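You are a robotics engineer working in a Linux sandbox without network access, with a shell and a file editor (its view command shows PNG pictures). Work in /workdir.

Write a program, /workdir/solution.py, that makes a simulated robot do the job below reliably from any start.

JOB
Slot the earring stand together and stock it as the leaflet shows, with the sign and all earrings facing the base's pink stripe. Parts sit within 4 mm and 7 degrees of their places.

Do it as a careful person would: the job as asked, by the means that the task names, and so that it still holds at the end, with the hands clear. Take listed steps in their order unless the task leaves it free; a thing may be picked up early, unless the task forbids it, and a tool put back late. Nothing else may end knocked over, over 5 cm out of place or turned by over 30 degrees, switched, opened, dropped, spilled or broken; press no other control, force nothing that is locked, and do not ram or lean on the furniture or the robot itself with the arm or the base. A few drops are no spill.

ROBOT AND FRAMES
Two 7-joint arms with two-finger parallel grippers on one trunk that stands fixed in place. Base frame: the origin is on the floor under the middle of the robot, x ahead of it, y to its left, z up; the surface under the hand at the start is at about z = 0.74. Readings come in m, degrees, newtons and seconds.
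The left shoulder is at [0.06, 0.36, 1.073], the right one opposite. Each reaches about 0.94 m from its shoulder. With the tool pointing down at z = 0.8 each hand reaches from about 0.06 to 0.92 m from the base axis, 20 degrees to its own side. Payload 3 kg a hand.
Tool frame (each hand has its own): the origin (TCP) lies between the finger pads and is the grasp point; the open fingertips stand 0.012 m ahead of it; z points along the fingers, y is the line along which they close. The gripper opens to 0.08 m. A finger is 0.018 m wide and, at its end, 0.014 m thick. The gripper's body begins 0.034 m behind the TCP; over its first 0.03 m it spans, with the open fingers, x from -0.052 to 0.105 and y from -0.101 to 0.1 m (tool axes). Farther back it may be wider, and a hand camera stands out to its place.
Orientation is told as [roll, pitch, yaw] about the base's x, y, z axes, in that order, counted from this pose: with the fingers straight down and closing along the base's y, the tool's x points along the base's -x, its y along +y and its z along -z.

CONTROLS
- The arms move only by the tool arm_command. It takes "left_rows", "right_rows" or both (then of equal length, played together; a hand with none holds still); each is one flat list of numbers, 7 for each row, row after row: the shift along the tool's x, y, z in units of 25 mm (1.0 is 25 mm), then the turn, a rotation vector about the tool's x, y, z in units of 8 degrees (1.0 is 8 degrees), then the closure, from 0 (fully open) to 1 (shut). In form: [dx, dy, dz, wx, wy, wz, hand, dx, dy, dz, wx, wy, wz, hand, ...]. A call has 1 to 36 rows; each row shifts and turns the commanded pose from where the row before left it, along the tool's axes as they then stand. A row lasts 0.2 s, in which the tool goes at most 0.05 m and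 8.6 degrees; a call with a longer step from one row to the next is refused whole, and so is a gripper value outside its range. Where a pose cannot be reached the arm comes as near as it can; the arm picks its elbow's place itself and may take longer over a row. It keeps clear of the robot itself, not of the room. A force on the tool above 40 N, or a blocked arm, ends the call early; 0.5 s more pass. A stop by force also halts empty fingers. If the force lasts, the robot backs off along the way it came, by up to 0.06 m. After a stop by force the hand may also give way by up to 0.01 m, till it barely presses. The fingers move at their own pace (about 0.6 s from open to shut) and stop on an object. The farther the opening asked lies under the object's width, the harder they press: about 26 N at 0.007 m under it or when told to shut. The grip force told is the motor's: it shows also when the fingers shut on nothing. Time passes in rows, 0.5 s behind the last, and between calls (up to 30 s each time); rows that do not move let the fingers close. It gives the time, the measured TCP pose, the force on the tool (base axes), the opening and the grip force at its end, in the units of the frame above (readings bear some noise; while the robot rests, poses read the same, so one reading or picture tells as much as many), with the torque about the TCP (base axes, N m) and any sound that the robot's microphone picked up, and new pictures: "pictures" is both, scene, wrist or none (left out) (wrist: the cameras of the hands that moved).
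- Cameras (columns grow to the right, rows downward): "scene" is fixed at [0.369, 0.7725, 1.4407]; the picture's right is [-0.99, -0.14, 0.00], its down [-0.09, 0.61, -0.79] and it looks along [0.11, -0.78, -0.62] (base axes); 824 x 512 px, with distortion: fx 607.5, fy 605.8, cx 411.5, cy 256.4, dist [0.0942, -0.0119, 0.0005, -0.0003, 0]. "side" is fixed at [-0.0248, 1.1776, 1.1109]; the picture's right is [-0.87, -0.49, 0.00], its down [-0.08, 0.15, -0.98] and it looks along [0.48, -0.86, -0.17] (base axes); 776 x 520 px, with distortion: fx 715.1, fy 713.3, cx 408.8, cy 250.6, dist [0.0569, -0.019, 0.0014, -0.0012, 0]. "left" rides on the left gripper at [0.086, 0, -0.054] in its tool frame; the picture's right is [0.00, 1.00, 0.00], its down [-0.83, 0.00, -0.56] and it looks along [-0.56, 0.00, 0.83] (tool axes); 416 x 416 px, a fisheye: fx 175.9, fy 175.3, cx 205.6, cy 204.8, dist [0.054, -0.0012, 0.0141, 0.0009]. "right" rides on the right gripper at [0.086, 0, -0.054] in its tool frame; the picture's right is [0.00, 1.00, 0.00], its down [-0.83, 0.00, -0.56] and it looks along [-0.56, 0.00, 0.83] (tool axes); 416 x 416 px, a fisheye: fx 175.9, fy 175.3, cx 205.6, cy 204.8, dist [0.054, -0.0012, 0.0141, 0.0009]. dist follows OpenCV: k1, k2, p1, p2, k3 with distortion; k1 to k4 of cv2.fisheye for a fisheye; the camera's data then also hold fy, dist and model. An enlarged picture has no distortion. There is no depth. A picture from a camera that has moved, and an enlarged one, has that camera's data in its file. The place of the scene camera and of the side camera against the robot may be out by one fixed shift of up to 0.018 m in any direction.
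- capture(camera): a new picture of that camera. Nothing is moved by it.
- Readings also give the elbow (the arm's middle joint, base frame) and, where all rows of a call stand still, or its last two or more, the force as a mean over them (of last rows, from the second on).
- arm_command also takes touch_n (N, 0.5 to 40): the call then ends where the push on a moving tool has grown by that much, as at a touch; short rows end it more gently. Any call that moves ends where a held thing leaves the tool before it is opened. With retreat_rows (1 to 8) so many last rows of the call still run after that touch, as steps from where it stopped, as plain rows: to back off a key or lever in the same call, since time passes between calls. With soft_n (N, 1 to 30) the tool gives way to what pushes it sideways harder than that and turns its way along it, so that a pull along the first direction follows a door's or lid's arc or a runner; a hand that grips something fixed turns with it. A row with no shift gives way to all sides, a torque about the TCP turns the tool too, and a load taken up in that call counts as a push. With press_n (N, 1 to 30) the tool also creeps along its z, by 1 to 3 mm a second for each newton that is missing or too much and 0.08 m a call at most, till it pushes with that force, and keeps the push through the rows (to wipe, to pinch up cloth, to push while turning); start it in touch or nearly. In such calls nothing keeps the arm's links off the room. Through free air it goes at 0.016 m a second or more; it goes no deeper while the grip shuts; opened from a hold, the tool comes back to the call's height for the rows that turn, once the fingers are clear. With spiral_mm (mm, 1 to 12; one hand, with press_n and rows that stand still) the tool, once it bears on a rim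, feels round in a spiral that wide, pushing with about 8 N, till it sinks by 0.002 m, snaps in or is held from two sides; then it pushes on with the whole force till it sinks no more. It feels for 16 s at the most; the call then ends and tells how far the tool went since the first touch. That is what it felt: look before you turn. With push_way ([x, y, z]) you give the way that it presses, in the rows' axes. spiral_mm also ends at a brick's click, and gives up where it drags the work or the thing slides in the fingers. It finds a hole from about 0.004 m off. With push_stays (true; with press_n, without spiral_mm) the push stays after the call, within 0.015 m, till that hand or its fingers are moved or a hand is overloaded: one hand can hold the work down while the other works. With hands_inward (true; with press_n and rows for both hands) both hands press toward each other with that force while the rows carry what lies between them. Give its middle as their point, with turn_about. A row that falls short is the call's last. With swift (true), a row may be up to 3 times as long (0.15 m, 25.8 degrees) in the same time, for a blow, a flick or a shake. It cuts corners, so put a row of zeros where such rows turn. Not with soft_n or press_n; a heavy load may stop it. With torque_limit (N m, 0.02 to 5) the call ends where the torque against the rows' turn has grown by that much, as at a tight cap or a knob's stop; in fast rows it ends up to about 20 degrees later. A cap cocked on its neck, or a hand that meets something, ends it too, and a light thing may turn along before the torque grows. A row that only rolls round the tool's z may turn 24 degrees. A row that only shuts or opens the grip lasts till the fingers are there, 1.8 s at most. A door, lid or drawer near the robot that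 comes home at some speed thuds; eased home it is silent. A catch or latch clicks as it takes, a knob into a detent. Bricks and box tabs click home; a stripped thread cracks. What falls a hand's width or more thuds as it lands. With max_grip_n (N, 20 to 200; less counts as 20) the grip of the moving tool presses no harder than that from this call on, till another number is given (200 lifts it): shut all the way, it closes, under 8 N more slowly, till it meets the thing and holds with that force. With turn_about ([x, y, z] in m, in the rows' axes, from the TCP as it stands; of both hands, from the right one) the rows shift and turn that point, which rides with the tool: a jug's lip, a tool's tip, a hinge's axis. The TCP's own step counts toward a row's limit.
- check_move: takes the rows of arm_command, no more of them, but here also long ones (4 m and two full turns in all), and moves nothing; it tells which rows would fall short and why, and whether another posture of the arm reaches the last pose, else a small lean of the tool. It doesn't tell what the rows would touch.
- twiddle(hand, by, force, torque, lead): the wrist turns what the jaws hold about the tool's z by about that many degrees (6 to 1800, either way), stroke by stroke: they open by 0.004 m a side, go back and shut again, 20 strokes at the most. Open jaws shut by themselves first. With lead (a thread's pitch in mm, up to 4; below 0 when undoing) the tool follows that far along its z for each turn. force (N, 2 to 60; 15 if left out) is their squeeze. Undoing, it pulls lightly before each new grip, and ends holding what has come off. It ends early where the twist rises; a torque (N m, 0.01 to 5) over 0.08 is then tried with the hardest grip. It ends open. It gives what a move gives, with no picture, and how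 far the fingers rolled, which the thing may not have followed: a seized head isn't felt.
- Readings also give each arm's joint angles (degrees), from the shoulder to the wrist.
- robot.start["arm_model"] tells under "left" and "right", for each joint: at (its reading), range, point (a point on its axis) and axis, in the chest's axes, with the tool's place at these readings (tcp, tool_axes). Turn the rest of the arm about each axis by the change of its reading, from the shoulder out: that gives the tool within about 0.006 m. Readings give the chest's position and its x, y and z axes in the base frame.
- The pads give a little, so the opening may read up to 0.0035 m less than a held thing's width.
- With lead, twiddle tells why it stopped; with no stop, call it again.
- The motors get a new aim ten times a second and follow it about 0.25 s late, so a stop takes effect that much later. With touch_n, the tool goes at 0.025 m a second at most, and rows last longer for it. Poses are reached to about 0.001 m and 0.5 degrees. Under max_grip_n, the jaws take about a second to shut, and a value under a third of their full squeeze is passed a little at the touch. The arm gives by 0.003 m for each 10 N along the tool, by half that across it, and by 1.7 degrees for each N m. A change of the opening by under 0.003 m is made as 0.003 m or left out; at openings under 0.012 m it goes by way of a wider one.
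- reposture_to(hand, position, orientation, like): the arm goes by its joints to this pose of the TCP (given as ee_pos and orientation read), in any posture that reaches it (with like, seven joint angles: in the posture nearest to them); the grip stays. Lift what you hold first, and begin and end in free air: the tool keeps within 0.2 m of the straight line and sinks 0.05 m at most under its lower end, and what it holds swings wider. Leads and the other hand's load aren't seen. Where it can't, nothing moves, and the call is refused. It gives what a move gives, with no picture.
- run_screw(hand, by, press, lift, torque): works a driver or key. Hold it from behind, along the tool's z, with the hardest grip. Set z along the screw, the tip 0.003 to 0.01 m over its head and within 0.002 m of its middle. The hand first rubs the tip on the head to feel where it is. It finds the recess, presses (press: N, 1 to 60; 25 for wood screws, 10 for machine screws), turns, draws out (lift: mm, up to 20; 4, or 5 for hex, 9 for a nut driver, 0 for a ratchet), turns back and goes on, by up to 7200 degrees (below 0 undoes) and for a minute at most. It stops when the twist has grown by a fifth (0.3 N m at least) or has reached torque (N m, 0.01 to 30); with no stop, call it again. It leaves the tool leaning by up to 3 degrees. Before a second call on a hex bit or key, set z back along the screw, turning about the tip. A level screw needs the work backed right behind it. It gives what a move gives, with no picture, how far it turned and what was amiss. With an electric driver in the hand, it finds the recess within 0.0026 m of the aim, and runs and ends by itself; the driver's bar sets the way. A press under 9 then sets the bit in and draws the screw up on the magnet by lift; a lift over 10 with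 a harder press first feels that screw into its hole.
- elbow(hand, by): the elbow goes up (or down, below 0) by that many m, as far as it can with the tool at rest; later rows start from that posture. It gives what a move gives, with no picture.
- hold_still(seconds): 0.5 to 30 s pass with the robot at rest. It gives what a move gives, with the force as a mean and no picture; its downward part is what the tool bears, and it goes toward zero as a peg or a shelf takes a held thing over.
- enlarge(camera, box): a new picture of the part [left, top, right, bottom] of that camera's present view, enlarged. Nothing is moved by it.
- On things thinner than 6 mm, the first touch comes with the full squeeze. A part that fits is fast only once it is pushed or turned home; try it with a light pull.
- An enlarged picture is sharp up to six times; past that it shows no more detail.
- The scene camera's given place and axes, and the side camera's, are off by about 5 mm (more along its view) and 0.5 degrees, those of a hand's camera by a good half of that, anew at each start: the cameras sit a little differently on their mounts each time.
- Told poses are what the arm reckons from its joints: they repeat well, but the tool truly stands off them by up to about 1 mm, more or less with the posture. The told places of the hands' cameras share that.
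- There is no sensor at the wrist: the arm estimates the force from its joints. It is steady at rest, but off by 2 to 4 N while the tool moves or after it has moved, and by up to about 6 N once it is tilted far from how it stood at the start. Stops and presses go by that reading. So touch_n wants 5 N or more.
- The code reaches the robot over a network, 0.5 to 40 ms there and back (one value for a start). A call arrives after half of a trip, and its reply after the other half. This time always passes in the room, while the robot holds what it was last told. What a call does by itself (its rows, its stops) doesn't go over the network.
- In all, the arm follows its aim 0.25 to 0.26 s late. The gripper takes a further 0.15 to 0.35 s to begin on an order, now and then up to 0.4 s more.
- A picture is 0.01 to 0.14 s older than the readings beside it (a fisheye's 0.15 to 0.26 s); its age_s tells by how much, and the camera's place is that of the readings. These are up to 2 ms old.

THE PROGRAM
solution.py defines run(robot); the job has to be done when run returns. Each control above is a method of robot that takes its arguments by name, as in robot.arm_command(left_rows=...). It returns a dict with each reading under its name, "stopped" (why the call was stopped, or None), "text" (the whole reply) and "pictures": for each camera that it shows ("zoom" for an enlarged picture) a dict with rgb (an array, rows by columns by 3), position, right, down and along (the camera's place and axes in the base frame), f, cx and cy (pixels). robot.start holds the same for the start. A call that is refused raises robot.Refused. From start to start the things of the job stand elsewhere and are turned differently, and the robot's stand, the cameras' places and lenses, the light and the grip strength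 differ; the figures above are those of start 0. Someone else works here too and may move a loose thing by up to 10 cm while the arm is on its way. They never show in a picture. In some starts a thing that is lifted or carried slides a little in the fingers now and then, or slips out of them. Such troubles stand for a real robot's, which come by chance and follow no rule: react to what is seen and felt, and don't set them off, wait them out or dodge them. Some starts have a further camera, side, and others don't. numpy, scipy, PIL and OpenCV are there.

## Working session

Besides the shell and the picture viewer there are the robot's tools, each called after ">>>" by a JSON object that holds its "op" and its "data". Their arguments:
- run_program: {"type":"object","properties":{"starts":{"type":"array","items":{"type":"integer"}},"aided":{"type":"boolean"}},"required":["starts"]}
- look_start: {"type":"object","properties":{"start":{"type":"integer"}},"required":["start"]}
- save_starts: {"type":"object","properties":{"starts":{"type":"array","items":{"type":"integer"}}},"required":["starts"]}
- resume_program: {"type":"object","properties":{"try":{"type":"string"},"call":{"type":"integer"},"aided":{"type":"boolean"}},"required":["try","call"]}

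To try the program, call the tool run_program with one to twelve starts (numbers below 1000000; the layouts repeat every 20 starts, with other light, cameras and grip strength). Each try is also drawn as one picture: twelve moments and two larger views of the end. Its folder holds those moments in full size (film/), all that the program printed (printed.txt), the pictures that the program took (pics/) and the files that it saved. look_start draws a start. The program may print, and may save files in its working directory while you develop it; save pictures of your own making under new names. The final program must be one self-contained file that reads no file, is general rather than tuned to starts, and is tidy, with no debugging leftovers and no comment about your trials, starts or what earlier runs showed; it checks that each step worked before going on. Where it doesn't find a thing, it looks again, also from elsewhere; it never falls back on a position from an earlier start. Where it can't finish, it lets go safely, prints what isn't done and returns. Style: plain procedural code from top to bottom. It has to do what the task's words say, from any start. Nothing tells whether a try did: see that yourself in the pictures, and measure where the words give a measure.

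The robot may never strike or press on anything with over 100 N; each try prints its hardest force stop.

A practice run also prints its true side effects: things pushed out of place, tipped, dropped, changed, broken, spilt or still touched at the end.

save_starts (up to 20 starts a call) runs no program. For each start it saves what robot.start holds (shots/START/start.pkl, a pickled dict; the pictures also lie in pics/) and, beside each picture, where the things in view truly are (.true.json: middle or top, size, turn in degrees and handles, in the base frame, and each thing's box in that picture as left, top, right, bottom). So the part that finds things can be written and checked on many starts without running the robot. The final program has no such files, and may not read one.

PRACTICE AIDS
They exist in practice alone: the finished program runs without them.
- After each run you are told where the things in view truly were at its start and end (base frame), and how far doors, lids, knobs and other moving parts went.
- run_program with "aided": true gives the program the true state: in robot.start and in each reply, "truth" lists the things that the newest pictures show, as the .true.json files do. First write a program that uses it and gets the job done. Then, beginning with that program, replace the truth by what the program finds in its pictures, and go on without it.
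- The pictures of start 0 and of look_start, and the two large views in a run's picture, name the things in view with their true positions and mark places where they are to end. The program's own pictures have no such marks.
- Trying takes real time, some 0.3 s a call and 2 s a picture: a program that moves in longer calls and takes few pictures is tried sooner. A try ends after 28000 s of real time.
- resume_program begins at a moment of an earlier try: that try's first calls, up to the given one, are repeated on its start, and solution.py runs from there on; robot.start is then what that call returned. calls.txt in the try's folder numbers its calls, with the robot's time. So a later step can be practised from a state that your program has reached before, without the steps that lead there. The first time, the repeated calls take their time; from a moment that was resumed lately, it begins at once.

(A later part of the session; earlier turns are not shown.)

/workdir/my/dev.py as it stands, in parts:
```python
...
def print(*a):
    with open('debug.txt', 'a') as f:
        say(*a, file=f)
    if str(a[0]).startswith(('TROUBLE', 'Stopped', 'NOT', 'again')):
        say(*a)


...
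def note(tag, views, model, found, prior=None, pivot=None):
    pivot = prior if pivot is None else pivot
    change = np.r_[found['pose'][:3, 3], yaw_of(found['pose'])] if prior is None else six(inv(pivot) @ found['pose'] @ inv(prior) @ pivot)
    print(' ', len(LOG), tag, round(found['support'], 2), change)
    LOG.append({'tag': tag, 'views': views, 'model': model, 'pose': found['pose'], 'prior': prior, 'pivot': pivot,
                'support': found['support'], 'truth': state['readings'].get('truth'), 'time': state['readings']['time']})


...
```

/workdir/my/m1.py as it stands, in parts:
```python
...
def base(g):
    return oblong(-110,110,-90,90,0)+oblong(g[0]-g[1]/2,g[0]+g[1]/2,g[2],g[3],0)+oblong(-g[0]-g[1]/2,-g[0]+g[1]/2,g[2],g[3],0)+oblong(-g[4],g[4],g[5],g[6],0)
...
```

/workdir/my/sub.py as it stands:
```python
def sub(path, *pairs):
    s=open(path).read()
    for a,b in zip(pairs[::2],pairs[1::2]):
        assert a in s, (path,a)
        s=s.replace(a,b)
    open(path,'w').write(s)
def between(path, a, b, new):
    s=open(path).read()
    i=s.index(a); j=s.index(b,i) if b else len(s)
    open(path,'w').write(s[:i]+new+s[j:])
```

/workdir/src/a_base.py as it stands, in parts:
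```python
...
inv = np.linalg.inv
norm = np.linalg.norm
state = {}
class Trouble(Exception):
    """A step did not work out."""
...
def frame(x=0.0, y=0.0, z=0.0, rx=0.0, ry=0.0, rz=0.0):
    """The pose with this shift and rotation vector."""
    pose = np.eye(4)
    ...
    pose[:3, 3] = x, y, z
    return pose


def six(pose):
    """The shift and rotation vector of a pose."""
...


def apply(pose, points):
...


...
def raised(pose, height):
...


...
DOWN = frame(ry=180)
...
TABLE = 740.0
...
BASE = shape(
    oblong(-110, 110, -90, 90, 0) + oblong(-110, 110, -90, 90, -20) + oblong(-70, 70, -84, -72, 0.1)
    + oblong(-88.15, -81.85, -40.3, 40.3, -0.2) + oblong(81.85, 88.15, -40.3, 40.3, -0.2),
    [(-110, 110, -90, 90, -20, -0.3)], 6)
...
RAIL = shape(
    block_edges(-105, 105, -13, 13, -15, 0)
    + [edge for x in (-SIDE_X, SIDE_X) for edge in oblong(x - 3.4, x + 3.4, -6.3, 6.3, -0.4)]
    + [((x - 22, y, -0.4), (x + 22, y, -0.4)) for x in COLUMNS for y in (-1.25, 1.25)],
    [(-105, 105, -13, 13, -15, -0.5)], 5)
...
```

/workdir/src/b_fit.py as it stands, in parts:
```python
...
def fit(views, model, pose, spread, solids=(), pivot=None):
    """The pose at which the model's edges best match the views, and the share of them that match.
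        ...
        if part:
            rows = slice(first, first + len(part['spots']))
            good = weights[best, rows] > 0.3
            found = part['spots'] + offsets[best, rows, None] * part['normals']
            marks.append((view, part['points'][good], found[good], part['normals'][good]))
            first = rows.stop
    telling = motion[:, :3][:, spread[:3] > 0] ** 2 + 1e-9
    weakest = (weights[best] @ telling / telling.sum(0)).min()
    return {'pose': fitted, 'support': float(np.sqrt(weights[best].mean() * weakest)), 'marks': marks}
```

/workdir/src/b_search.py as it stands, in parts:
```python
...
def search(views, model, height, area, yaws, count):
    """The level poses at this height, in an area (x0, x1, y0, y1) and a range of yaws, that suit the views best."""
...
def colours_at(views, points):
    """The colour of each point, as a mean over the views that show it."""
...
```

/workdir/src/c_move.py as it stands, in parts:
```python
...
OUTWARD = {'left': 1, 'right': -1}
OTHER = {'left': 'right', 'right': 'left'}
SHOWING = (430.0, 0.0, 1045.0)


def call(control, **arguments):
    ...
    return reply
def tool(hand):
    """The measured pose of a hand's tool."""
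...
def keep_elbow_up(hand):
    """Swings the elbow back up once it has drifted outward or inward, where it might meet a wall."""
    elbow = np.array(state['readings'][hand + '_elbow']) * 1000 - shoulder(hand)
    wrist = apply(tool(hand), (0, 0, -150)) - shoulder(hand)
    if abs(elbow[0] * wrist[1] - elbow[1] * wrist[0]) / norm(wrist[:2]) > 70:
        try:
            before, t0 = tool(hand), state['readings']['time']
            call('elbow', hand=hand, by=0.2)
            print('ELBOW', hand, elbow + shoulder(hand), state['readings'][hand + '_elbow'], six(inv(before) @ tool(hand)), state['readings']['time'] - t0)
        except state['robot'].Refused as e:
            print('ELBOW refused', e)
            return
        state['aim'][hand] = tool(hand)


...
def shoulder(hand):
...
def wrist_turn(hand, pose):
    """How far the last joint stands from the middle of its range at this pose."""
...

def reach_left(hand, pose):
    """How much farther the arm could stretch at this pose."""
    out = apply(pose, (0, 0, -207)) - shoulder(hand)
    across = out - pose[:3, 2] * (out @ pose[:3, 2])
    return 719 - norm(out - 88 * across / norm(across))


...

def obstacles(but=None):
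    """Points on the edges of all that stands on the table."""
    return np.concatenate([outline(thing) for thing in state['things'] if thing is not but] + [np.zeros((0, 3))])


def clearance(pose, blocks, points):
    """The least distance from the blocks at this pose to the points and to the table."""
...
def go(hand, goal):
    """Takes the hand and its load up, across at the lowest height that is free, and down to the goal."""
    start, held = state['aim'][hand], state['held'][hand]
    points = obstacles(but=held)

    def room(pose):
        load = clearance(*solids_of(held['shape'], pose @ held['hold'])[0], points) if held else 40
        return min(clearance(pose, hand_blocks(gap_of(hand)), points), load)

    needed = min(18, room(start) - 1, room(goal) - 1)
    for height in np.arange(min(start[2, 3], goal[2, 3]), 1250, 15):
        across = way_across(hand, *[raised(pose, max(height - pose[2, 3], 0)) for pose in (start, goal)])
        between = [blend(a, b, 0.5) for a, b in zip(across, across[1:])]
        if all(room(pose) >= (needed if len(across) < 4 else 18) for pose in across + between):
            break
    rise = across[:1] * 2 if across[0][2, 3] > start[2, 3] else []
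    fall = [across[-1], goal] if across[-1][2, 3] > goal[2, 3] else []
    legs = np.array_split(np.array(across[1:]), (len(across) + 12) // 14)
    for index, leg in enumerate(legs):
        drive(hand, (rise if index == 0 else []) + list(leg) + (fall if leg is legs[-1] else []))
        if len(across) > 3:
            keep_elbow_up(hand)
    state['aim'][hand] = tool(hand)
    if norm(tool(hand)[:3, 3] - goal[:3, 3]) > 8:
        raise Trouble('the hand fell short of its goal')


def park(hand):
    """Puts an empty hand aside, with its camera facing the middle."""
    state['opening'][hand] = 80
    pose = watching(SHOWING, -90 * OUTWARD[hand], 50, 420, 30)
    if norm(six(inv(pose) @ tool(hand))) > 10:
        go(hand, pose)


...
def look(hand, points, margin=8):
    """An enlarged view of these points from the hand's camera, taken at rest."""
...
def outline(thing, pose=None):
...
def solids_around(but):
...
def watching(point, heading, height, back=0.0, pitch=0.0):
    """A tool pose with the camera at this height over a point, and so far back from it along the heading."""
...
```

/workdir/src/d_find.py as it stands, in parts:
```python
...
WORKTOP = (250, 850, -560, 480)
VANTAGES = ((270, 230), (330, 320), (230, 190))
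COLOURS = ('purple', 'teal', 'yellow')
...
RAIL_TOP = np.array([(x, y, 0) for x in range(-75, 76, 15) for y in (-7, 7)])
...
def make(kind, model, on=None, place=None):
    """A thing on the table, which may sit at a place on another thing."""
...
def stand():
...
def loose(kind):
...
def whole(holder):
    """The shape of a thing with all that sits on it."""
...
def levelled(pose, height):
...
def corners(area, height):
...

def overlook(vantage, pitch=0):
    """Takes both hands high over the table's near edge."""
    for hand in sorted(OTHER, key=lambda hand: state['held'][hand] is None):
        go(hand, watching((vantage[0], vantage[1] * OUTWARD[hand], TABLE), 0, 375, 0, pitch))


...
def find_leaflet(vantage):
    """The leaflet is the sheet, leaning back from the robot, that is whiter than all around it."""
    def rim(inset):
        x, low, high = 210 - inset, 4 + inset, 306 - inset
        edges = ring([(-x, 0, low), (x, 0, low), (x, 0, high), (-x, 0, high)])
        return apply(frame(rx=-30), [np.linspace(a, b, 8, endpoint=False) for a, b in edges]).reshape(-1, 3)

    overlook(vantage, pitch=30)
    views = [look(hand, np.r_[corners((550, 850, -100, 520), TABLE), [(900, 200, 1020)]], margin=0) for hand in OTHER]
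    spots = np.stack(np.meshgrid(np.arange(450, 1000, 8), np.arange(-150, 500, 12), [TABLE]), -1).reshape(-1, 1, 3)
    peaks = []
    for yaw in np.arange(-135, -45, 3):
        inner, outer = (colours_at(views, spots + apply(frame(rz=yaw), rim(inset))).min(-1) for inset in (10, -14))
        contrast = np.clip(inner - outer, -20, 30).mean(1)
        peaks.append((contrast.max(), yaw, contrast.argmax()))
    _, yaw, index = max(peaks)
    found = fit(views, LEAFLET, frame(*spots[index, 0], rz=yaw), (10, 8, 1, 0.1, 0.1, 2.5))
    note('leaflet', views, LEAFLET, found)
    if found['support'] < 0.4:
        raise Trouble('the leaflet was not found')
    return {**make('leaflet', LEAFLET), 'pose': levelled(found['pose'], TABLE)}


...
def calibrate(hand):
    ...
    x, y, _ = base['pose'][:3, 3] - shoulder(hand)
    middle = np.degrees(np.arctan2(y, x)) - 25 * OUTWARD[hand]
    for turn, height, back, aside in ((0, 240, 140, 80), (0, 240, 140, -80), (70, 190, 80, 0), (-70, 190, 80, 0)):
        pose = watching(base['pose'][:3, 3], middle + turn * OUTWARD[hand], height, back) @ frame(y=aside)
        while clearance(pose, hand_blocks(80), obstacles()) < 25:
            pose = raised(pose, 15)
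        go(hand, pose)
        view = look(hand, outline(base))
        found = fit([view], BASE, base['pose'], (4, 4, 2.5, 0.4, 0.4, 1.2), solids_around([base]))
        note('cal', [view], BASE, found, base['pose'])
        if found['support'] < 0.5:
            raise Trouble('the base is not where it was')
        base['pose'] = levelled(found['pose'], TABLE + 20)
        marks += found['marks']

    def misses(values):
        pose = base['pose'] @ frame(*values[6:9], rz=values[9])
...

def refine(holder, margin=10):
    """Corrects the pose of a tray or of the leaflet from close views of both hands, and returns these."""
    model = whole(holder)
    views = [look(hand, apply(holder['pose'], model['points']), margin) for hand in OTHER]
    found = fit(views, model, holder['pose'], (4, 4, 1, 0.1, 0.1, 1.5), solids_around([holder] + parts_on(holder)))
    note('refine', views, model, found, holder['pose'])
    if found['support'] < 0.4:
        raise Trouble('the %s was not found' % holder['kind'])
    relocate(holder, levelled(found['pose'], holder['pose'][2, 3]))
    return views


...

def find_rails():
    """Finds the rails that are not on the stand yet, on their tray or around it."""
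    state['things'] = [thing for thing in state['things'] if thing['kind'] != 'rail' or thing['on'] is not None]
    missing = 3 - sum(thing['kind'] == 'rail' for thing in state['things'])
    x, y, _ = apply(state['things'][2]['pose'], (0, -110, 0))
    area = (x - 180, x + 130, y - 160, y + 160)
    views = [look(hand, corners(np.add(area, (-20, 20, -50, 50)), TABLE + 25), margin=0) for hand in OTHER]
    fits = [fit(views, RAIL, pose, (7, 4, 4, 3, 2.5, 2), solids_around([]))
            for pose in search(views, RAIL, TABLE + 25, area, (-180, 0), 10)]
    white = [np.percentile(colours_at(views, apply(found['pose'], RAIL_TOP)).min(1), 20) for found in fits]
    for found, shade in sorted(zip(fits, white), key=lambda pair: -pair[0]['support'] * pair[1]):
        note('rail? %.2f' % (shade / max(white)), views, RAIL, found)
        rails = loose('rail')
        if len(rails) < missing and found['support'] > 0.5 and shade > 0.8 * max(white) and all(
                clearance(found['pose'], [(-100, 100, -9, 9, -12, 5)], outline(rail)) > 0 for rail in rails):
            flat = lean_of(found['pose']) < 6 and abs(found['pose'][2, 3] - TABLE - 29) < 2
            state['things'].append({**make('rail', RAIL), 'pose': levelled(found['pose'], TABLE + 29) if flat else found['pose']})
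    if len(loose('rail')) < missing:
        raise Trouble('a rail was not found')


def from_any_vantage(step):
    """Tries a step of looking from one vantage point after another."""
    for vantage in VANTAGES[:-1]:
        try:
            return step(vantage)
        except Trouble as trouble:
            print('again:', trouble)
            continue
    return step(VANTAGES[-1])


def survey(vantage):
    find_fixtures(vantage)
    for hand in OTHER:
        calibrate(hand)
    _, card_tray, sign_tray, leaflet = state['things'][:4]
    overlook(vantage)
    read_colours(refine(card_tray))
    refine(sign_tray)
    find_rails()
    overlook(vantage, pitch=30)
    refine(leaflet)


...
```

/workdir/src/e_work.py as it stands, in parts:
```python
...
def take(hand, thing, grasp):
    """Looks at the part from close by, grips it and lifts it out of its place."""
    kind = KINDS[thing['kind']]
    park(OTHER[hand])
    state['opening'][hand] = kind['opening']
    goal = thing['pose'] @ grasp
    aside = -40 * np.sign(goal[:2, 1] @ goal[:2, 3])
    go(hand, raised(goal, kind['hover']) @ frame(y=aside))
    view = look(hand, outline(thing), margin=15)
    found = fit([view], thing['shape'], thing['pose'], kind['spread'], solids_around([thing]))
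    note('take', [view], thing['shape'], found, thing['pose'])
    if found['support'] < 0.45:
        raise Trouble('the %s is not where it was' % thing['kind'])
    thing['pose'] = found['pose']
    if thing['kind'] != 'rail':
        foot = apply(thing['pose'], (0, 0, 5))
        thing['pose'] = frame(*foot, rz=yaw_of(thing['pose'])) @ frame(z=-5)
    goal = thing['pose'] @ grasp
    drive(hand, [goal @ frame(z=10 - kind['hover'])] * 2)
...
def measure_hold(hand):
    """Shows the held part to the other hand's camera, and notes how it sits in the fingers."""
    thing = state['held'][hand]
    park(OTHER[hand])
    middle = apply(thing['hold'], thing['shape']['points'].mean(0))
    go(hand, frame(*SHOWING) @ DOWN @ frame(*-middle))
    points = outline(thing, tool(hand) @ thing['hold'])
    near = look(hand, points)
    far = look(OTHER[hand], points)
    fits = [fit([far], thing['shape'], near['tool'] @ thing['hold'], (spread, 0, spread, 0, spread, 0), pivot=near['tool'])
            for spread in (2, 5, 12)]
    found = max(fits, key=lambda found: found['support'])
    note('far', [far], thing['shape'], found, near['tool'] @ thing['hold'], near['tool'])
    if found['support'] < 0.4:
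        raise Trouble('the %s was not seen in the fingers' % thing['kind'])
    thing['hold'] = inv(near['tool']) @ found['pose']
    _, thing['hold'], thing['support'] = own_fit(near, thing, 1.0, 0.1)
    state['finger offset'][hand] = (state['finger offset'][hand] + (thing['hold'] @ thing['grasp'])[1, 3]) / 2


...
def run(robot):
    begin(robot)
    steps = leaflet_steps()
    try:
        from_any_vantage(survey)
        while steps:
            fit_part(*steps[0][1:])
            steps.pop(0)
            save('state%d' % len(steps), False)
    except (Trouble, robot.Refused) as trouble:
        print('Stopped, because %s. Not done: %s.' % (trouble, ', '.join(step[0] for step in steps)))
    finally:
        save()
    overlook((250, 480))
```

View /workdir/my/scenes9.png

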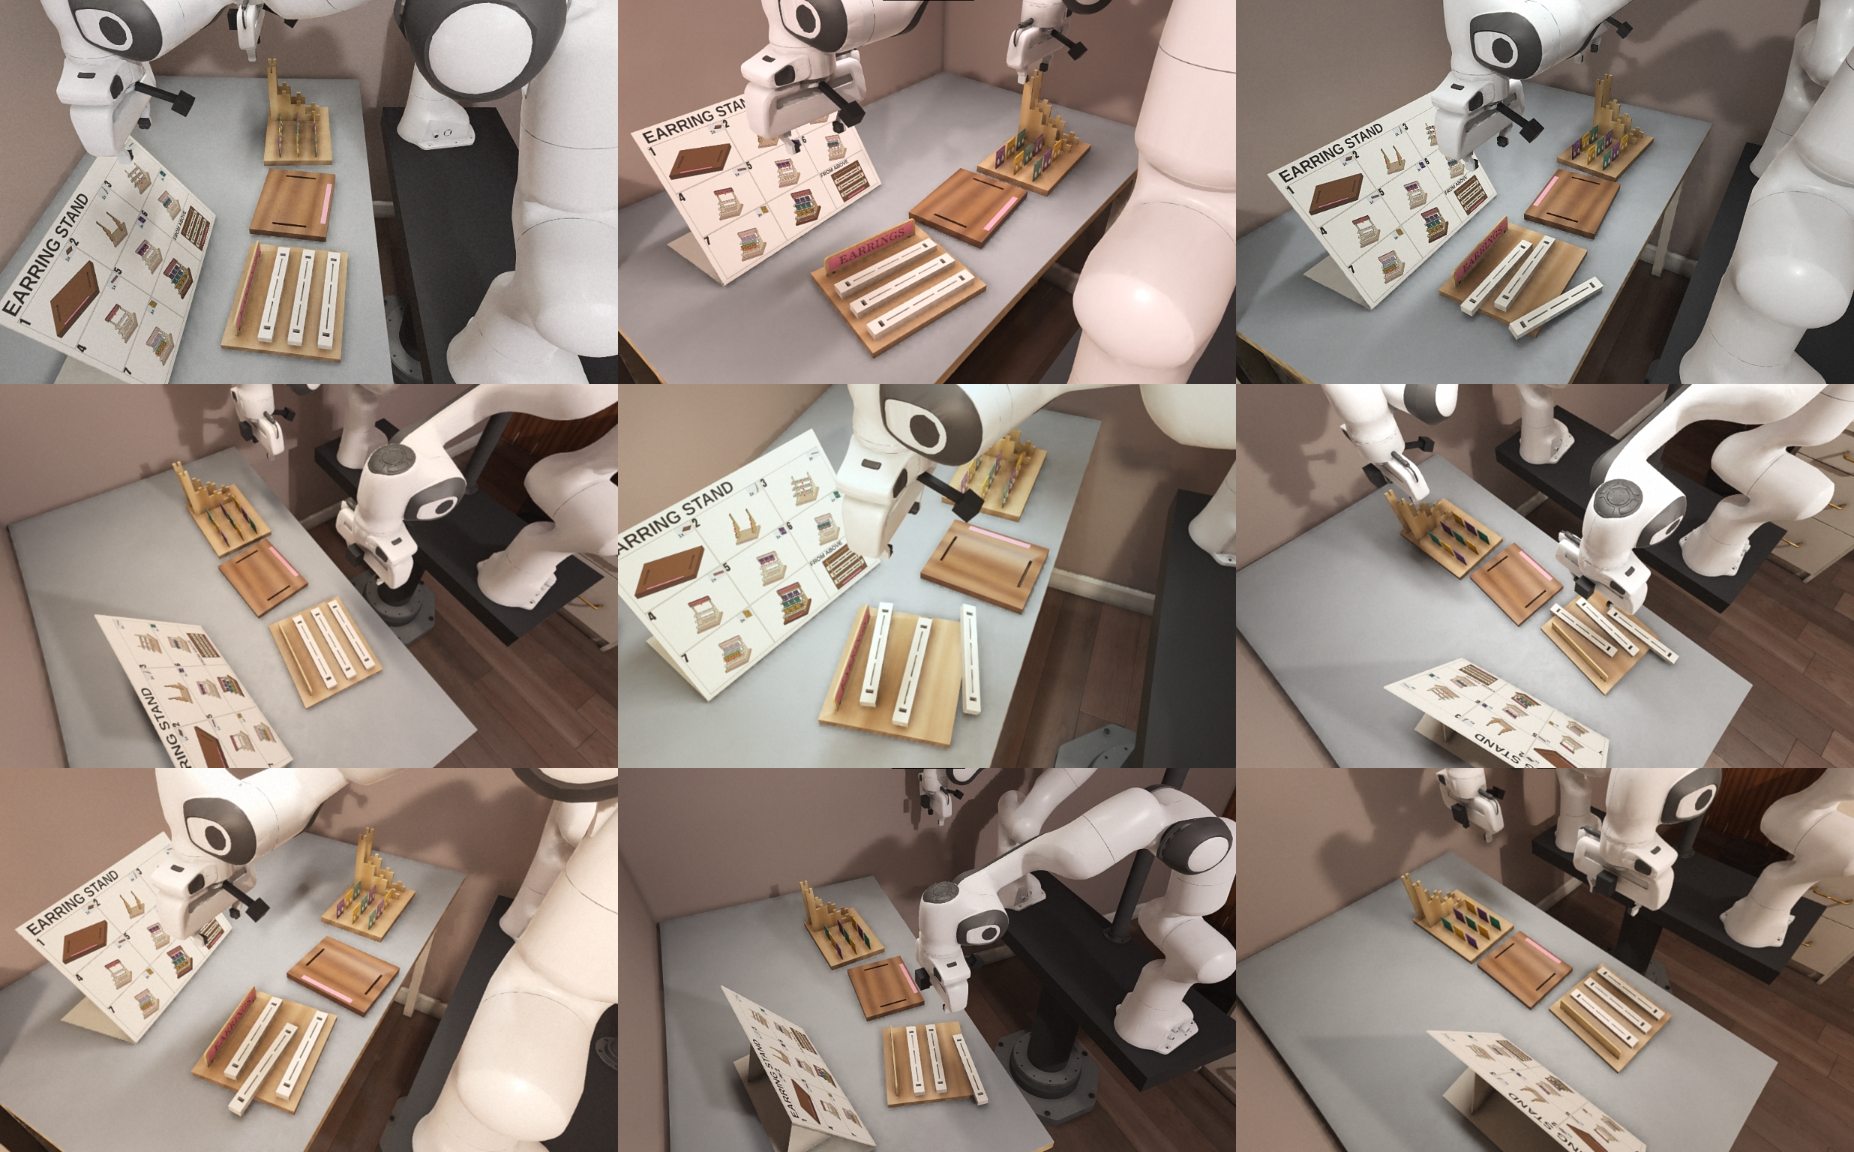

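```bash
cd /workdir && grep -n "PLAN\|TROUBLE\|STOP\|WIDE" runs/015_start27/debug.txt | head -30; grep -n -i "short\|reach" runs/015_start27/calls.txt | head -5 | cut -c1-600; tail -5 runs/015_start27/calls.txt | cut -c1-300; python3 - <<'E'
import pickle,json,glob,numpy as np
np.set_printoptions(precision=3,suppress=True,linewidth=170)
st=pickle.load(open('shots/0/start.pkl','rb'))
print({k:np.array(v) for k,v in st['arm_model']['left'].items()})
for s in range(20):
    st=pickle.load(open(f'shots/{s}/start.pkl','rb'))
    truth={}
    for f in glob.glob(f'shots/{s}/pics/*.true.json'):
        for t in json.load(open(f))['things']: truth[(t['name'],tuple(t['centre']))]=t
    T=list(truth.values())
    b=[t for t in T if 'stand base' in t['name']][0]
    c=np.mean([t['centre'] for t in T if 'display card' in t['name']],0)
    sd=min(t['centre'][1] for t in T if 'side' in t['name'])
    print(s,b['centre'][:2],b['yaw'],c[:2],sd,'R',st['right_ee_pos'],st['right_elbow'][1],'rails',[t['centre'][:2] for t in T if 'rail' in t['name']][:3])
print(set(t['name'] for t in T))
E
```

```text
7:WIDE right [-0.0809, -0.4888, 1.3381] [ 392.67 -275.4  1075.92    5.83  -14.35   44.72]
9:WIDE right [-0.0361, -0.4651, 1.367] [ 430.17 -318.6  1091.22   23.59  -23.44   87.78]
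41:WIDE right [-0.0349, -0.476, 1.3631] [ 431.02 -318.83 1090.3    23.46  -23.54   87.56]
70:PLAN right side 0.53 [  0.  72. 152.   0.  -0.  90.] 161.4
71:WIDE left [-0.0351, 0.4751, 1.3629] [ 430.31  319.27 1090.35  -23.59  -23.47  -88.04]
84:PLAN right side 0.48 [  0.  72. 152.   0.  -0.  90.] 191.7
96:PLAN left rail 0.41 [ 0.   0.   0.5  0.  -0.   0. ] 216.1
97:WIDE right [-0.037, -0.4472, 1.3728] [ 429.62 -319.43 1090.82   23.62  -23.58   87.83]
110:PLAN left rail 0.45 [ 0.   0.   0.5  0.  -0.   0. ] 250.8
122:PLAN left rail 1.62 [-25.   0.   3.   0.  -0.   0.] 279.4
124:TROUBLE the hand fell short of its goal
140:PLAN left rail 0.76 [-25.    0.    0.5   0.   -0.    0. ] 296.4
141:WIDE right [-0.035, -0.4929, 1.3561] [ 429.77 -317.73 1091.85   23.67  -23.7    87.99]
144:TROUBLE the hand fell short of its goal
160:PLAN left rail 0.67 [-25.    0.    0.5   0.   -0.    0. ] 321.3
161:WIDE right [-0.036, -0.484, 1.359] [ 430.19 -319.4  1090.75   23.59  -23.74   87.7 ]
164:TROUBLE the hand fell short of its goal
181:PLAN left rail 0.64 [-25.    0.    0.5   0.   -0.    0. ] 346.9
182:WIDE right [-0.0349, -0.488, 1.358] [ 429.05 -318.09 1091.16   23.51  -23.36   87.79]
185:TROUBLE the hand fell short of its goal
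268 359.3 s elbow
269 361.6 s arm_command
270 363.4 s elbow
271 365.5 s arm_command
272 367.7 s arm_command
{'at': array([  9.09,  14.52,   5.38, 105.91,  -1.58,  59.65,  15.13]), 'range': array([[-164.,  164.],
       [ -99.,   99.],
       [-164.,  164.],
       [   6.,  174.],
       [-164.,  164.],
       [ -33.,  179.],
       [-209.,  119.]]), 'point': array([[0.06 , 0.36 , 0.   ],
       [0.06 , 0.36 , 0.   ],
       [0.138, 0.347, 0.306],
       [0.215, 0.327, 0.285],
       [0.576, 0.232, 0.162],
       [0.576, 0.232, 0.162],
       [0.661, 0.209, 0.055]]), 'axis': array([[ 0.   ,  0.   , -1.   ],
       [ 0.158,  0.987,  0.   ],
       [-0.248,  0.04 , -0.968],
       [ 0.247,  0.969, -0.024],
       [-0.833,  0.225,  0.505],
       [ 0.26 ,  0.966,  0.   ],
       [ 0.   , -0.   ,  1.   ]]), 'slides': array([False, False, False, False, False, False, False]), 'tcp': array([ 0.661,  0.209, -0.045]), 'tool_axes': array([[-1.   , -0.001,  0.   ],
       [-0.001,  1.   ,  0.   ],
       [-0.   ,  0.   , -1.   ]])}
0 [0.489, -0.088] -88.0 [ 0.479 -0.331] -0.488 R [0.4655, -0.3795, 0.986] -0.3569 rails [[0.368, 0.175], [0.422, 0.183], [0.477, 0.191]]
1 [0.501, -0.047] -96.0 [ 0.465 -0.286] -0.441 R [0.6106, -0.2835, 1.0085] -0.346 rails [[0.374, 0.256], [0.428, 0.248], [0.483, 0.241]]
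2 [0.402, -0.028] -75.0 [ 0.439 -0.287] -0.441 R [0.5999, -0.2885, 0.9983] -0.3469 rails [[0.353, 0.261], [0.407, 0.269], [0.464, 0.251]]
3 [0.391, -0.006] 178.0 [ 0.418 -0.288] -0.443 R [0.5674, -0.2891, 1.0341] -0.3503 rails [[0.318, 0.225], [0.373, 0.23], [0.428, 0.235]]
4 [0.59, -0.049] 168.0 [ 0.631 -0.28 ] -0.437 R [0.5156, -0.2696, 1.0307] -0.3509 rails [[0.523, 0.229], [0.577, 0.189], [0.632, 0.215]]
5 [0.632, -0.039] -88.0 [ 0.625 -0.28 ] -0.437 R [0.5306, -0.316, 1.0206] -0.3531 rails [[0.511, 0.262], [0.585, 0.24], [0.651, 0.243]]
6 [0.442, -0.106] -91.0 [ 0.416 -0.378] -0.535 R [0.4519, -0.2969, 1.0072] -0.356 rails [[0.35, 0.145], [0.404, 0.154], [0.459, 0.163]]
7 [0.415, 0.006] -92.0 [ 0.431 -0.23 ] -0.387 R [0.5683, -0.234, 0.9848] -0.3379 rails [[0.313, 0.245], [0.406, 0.291], [0.461, 0.296]]
8 [0.435, -0.08] -96.0 [ 0.4   -0.331] -0.486 R [0.449, -0.3319, 1.0857] -0.354 rails [[0.329, 0.214], [0.384, 0.208], [0.439, 0.202]]
9 [0.425, -0.032] -97.0 [ 0.431 -0.279] -0.435 R [0.5313, -0.2837, 1.0383] -0.3509 rails [[0.34, 0.242], [0.395, 0.237], [0.45, 0.231]]
10 [0.499, 0.052] -84.0 [ 0.491 -0.182] -0.338 R [0.514, -0.1943, 0.985] -0.338 rails [[0.382, 0.347], [0.436, 0.335], [0.489, 0.323]]
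11 [0.486, 0.058] 96.0 [ 0.52  -0.179] -0.336 R [0.5721, -0.1541, 1.0549] -0.3262 rails [[0.36, 0.376], [0.458, 0.331], [0.501, 0.369]]
12 [0.646, -0.055] -84.0 [ 0.633 -0.281] -0.438 R [0.4838, -0.2897, 0.9972] -0.3541 rails [[0.541, 0.245], [0.595, 0.239], [0.65, 0.232]]
13 [0.514, -0.08] -4.0 [ 0.581 -0.33 ] -0.487 R [0.5518, -0.3785, 1.0199] -0.3608 rails [[0.471, 0.154], [0.553, 0.216], [0.627, 0.208]]
14 [0.532, -0.006] -93.0 [ 0.551 -0.234] -0.39 R [0.6401, -0.2409, 1.0566] -0.3381 rails [[0.421, 0.363], [0.465, 0.279], [0.518, 0.239]]
15 [0.415, 0.079] 175.0 [ 0.481 -0.18 ] -0.337 R [0.66, -0.1612, 1.0635] -0.3149 rails [[0.374, 0.335], [0.422, 0.4], [0.483, 0.352]]
16 [0.668, -0.083] -92.0 [ 0.71  -0.331] -0.486 R [0.2622, -0.5923, 1.0146] -0.3439 rails [[0.573, 0.295], [0.639, 0.229], [0.691, 0.213]]
17 [0.647, -0.053] -90.0 [ 0.654 -0.28 ] -0.436 R [0.5366, -0.3302, 1.0303] -0.3539 rails [[0.521, 0.225], [0.576, 0.222], [0.63, 0.218]]
18 [0.367, -0.098] -88.0 [ 0.421 -0.335] -0.487 R [0.5275, -0.3857, 1.0535] -0.3612 rails [[0.354, 0.202], [0.408, 0.196], [0.463, 0.19]]
19 [0.602, -0.033] -168.0 [ 0.62  -0.291] -0.438 R [0.2705, -0.5845, 1.0958] -0.2429 rails [[0.542, 0.253], [0.597, 0.251], [0.671, 0.323]]
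{'stand base', 'purple display card', 'yellow display card', 'teal display card', 'header sign', 'stepped side', 'card rail'}
```

```bash
cd /workdir && python3 - <<'E'
exec(open('my/sub.py').read())
sub('src/c_move.py',
"SHOWING = (430.0, 0.0, 1045.0)\n","",
"/ norm(wrist[:2]) > 70:","/ norm(wrist[:2]) > 40:",
"""            before, t0 = tool(hand), state['readings']['time']
            call('elbow', hand=hand, by=0.2)
            print('ELBOW', hand, elbow + shoulder(hand), state['readings'][hand + '_elbow'], six(inv(before) @ tool(hand)), state['readings']['time'] - t0)
        except state['robot'].Refused as e:
            print('ELBOW refused', e)
            return
        state['aim'][hand] = tool(hand)
""","""            call('elbow', hand=hand, by=0.2)
        except state['robot'].Refused:
            return
        state['aim'][hand] = tool(hand)
""")
between('src/c_move.py','def reach_left','def obstacles','''def stretch(hand, pose):
    """The distance from the shoulder to the middle of the wrist at this pose."""
    out = apply(pose, (0, 0, -207)) - shoulder(hand)
    across = out - pose[:3, 2] * (out @ pose[:3, 2])
    return norm(out - 88 * across / norm(across))


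def strain(hand, pose):
    """Nothing for an easy pose, and 1 or more for one where the arm is all stretched, folded or twisted."""
    length = stretch(hand, pose)
    beyond = np.array([(length - 661) / 50, (235 - length) / 22, (abs(wrist_turn(hand, pose)) - 115) / 40])
    return (np.maximum(beyond, 0) ** 2).sum()


''')
sub('src/c_move.py',
"""    legs = np.array_split(np.array(across[1:]), (len(across) + 12) // 14)
""","""    turn = sum(norm(six(inv(a) @ b)[3:]) for a, b in zip(across, across[1:]))
    legs = np.array_split(np.array(across[1:]), int(max(len(across) / 15, turn / 36)) + 1)
""",
'''def park(hand):
    """Puts an empty hand aside, with its camera facing the middle."""
    state['opening'][hand] = 80
    pose = watching(SHOWING, -90 * OUTWARD[hand], 50, 420, 30)
    if norm(six(inv(pose) @ tool(hand))) > 10:
''','''def showing_spot():
    """The free spot above the stand where one hand shows its part to the other's camera."""
    return 430, stand()['pose'][1, 3] + 50, 1045


def park(hand):
    """Puts an empty hand aside, with its camera facing the showing spot."""
    state['opening'][hand] = 80
    pose = watching(showing_spot(), -90 * OUTWARD[hand], 50, 420, 30)
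    if norm(six(inv(pose) @ tool(hand))) > 15:
''')
sub('src/b_fit.py',"""    return {'pose': fitted, 'support': float(np.sqrt(weights[best].mean() * weakest)), 'marks': marks}
""",'''    return {'pose': fitted, 'support': float(np.sqrt(weights[best].mean() * weakest)), 'marks': marks}


def fit_widely(views, model, pose, spread, solids=(), pivot=None):
    """Like fit, but also tries farther afield, and takes that result where it is clearly better."""
    near, far = (fit(views, model, pose, np.multiply(spread, factor), solids, pivot) for factor in (1, 2.5))
    return far if far['support'] > near['support'] + 0.04 else near
''')
sub('src/d_find.py',
"VANTAGES = ((270, 230), (330, 320), (230, 190))",
"VANTAGES = ({'left': (270, 230), 'right': (280, -290)}, {'left': (330, 320), 'right': (350, -250)},\n            {'left': (240, 170), 'right': (320, -340)})",
'''def overlook(vantage, pitch=0):
    """Takes both hands high over the table's near edge."""
    for hand in sorted(OTHER, key=lambda hand: state['held'][hand] is None):
        go(hand, watching((vantage[0], vantage[1] * OUTWARD[hand], TABLE), 0, 375, 0, pitch))
''','''def overlook(vantage, pitch=0):
    """Takes both hands high over the table's near edge. With a pitch, the left camera looks farther ahead."""
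    for hand in sorted(OTHER, key=lambda hand: state['held'][hand] is None):
        go(hand, watching((*vantage[hand], TABLE), 0, 375, 0, pitch * (hand == 'left')))
''',
"""    views = [look(hand, np.r_[corners((550, 850, -100, 520), TABLE), [(900, 200, 1020)]], margin=0) for hand in OTHER]
""","""    views = [look('left', np.r_[corners((550, 850, -100, 520), TABLE), [(900, 200, 1020)]], margin=0)]
""",
"found = fit([view], BASE, base['pose'], (4, 4, 2.5, 0.4, 0.4, 1.2), solids_around([base]))",
"found = fit_widely([view], BASE, base['pose'], (4, 4, 2.5, 0.4, 0.4, 1.2), solids_around([base]))",
'''def refine(holder, margin=10):
    """Corrects the pose of a tray or of the leaflet from close views of both hands, and returns these."""
    model = whole(holder)
    views = [look(hand, apply(holder['pose'], model['points']), margin) for hand in OTHER]
    found = fit(views,''','''def refine(holder, hands=('left', 'right')):
    """Corrects the pose of a thing that stands on the table from enlarged views, and returns these."""
    model = whole(holder)
    views = [look(hand, apply(holder['pose'], model['points']), 10) for hand in hands]
    found = fit_widely(views,''',
"""    if found['support'] < 0.4:
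        raise Trouble('the %s was not found' % holder['kind'])""","""    if found['support'] < 0.33:
        raise Trouble('the %s was not found' % holder['kind'])""",
)
between('src/d_find.py','def find_rails','def from_any_vantage','''def fit_rail(views, pose, spread, solids):
    """Fits a rail, as lying flat on its tray or on the table unless the views clearly show it otherwise."""
    free = fit(views, RAIL, pose, spread, solids)
    flats = [fit(views, RAIL, levelled(pose, TABLE + height), np.multiply(spread, (1, 1, 0.1, 0.02, 0.02, 1)), solids)
             for height in (29, 15) if abs(free['pose'][2, 3] - TABLE - height) < 12]
    flat = max(flats, key=lambda found: found['support'], default=None)
    return flat if flat and flat['support'] > free['support'] - 0.03 else free


def find_rails():
    """Finds the rails that are not on the stand yet, on their tray or around it."""
    state['things'] = [thing for thing in state['things'] if thing['kind'] != 'rail' or thing['on'] is not None]
    missing = 3 - sum(thing['kind'] == 'rail' for thing in state['things'])
    x, y, _ = apply(state['things'][2]['pose'], (0, -110, 0))
    area = (x - 180, x + 130, y - 160, y + 160)
    views = [look(hand, corners(np.add(area, (-20, 20, -50, 50)), TABLE + 25), margin=0) for hand in OTHER]
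    fits = [fit_rail(views, pose, (7, 4, 4, 3, 2.5, 2), solids_around([]))
            for pose in search(views, RAIL, TABLE + 25, area, (-180, 0), 10)]
    white = [np.percentile(colours_at(views, apply(found['pose'], RAIL_TOP)).min(1), 20) for found in fits]
    for found, shade in sorted(zip(fits, white), key=lambda pair: -pair[0]['support'] * pair[1]):
        note('rail? %.2f' % (shade / max(white)), views, RAIL, found)
        rails = loose('rail')
        if len(rails) < missing and found['support'] > 0.5 and shade > 0.55 * max(white) and all(
                clearance(found['pose'], [(-100, 100, -9, 9, -12, 5)], outline(rail)) > 0 for rail in rails):
            state['things'].append({**make('rail', RAIL), 'pose': found['pose']})
    if len(loose('rail')) < missing:
        raise Trouble('a rail was not found')


''')
sub('src/d_find.py',"    refine(leaflet)\n","    refine(leaflet, ['left'])\n")
sub('src/e_work.py',
"""    aside = -40 * np.sign(goal[:2, 1] @ goal[:2, 3])
    go(hand, raised(goal, kind['hover']) @ frame(y=aside))
    view = look(hand, outline(thing), margin=15)
    found = fit([view], thing['shape'], thing['pose'], kind['spread'], solids_around([thing]))
""","""    go(hand, min((raised(goal, kind['hover']) @ frame(y=aside) for aside in (-40, 40)),
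                 key=lambda pose: 100 * strain(hand, pose) + norm(pose[:2, 3]) / 10))
    view = look(hand, outline(thing), margin=15)
    if thing['kind'] == 'rail':
        found = fit_rail([view], thing['pose'], kind['spread'], solids_around([thing]))
    else:
        found = fit_widely([view], thing['shape'], thing['pose'], kind['spread'], solids_around([thing]))
""",
"frame(*SHOWING) @ DOWN","frame(*showing_spot()) @ DOWN",
"    overlook((250, 480))","    overlook(VANTAGES[0])")
E
cat >> my/dev.py <<'E'
E
sed -i 's/> 0.44:/> 0.42:/' my/dev.py
my/build.sh my/dev.py; python3 my/p1.py 3 7 8 9 11 15 2>&1 | tail -50; cat debug.txt | tail -36; rm -f debug.txt
```

```text
1240 solution.py
--- 3 [0, 0, 0]
PLAN right side 3.89 [  0.  72. 152.  -0.  -0. -90.] 0.0
PLAN right side 4.91 [  0.  72. 152.  -0.  -0. -90.] 0.0
PLAN left rail 0.4 [ 0.   0.   0.5  0.  -0.   0. ] 0.0
PLAN left rail 0.44 [ 0.   0.   0.5  0.  -0.   0. ] 0.0
PLAN left rail 1.35 [ 0.    0.    4.61  0.   12.    0.  ] 0.0
PLAN left sign 0.49 [ 0.  0. 44.  0. -0.  0.] 0.0
--- 7 [23, 0, 0]
PLAN right side 0.53 [  0.  72. 152.   0.  -0.  90.] 0.0
PLAN right side 0.48 [  0.  72. 152.   0.  -0.  90.] 0.0
PLAN left rail 0.41 [ 0.   0.   0.5  0.  -0.   0. ] 0.0
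PLAN left rail 0.45 [ 0.   0.   0.5  0.  -0.   0. ] 0.0
PLAN left rail 2.94 [ 25.     0.     3.12 -37.42   0.   176.07] 0.0
PLAN left sign 0.51 [ 0.  0. 44.  0. -0.  0.] 0.0
--- 8 [0, 0, 0]
PLAN right side 0.5 [  0.  72. 152.   0.  -0.  90.] 0.0
PLAN right side 0.46 [  0.  72. 152.   0.  -0.  90.] 0.0
PLAN left rail 0.45 [ 0.   0.   0.5  0.  -0.   0. ] 0.0
PLAN left rail 0.49 [ 0.   0.   0.5  0.  -0.   0. ] 0.0
PLAN left rail 1.24 [ 0.    0.    4.61  0.   12.    0.  ] 0.0
PLAN left sign 0.55 [ 0.  0. 44.  0. -0.  0.] 0.0
--- 9 [0, 0, 0]
PLAN right side 0.52 [  0.  72. 152.   0.  -0.  90.] 0.0
PLAN right side 0.47 [  0.  72. 152.   0.  -0.  90.] 0.0
PLAN left rail 0.43 [ 0.   0.   0.5  0.  -0.   0. ] 0.0
PLAN left rail 0.47 [ 0.   0.   0.5  0.  -0.   0. ] 0.0
PLAN left rail 1.23 [ 0.    0.    4.61  0.   12.    0.  ] 0.0
PLAN left sign 0.53 [ 0.  0. 44.  0. -0.  0.] 0.0
--- 11 [12, 0, 0]
PLAN right side 0.5 [  0.  72. 152.   0.  -0.  90.] 0.0
PLAN right side 0.57 [  0.  72. 152.   0.  -0.  90.] 0.0
PLAN left rail 0.96 [ 25.    0.    0.5   0.   -0.  180. ] 0.0
PLAN left rail 4.29 [ 48.    0.    0.5   0.   -0.  180. ] 0.0
PLAN left rail 0.45 [ 0.   0.   0.5  0.  -0.   0. ] 0.0
PLAN left sign 2.06 [-25.   0.  44.   0.  -0. 180.] 0.0
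--- 15 [0, 0, 0]
PLAN right side 1.86 [  0.  72. 152.  -0.  -0. -90.] 0.0
PLAN right side 2.22 [  0.  72. 152.  -0.  -0. -90.] 0.0
PLAN left rail 0.4 [ 0.   0.   0.5  0.  -0.   0. ] 0.0
PLAN left rail 0.44 [ 0.   0.   0.5  0.  -0.   0. ] 0.0
PLAN left rail 0.99 [ 0.  0.  3.  0. -0.  0.] 0.0
PLAN left sign 0.49 [ 0.  0. 44.  0. -0.  0.] 0.0cat: debug.txt: No such file or directory
```

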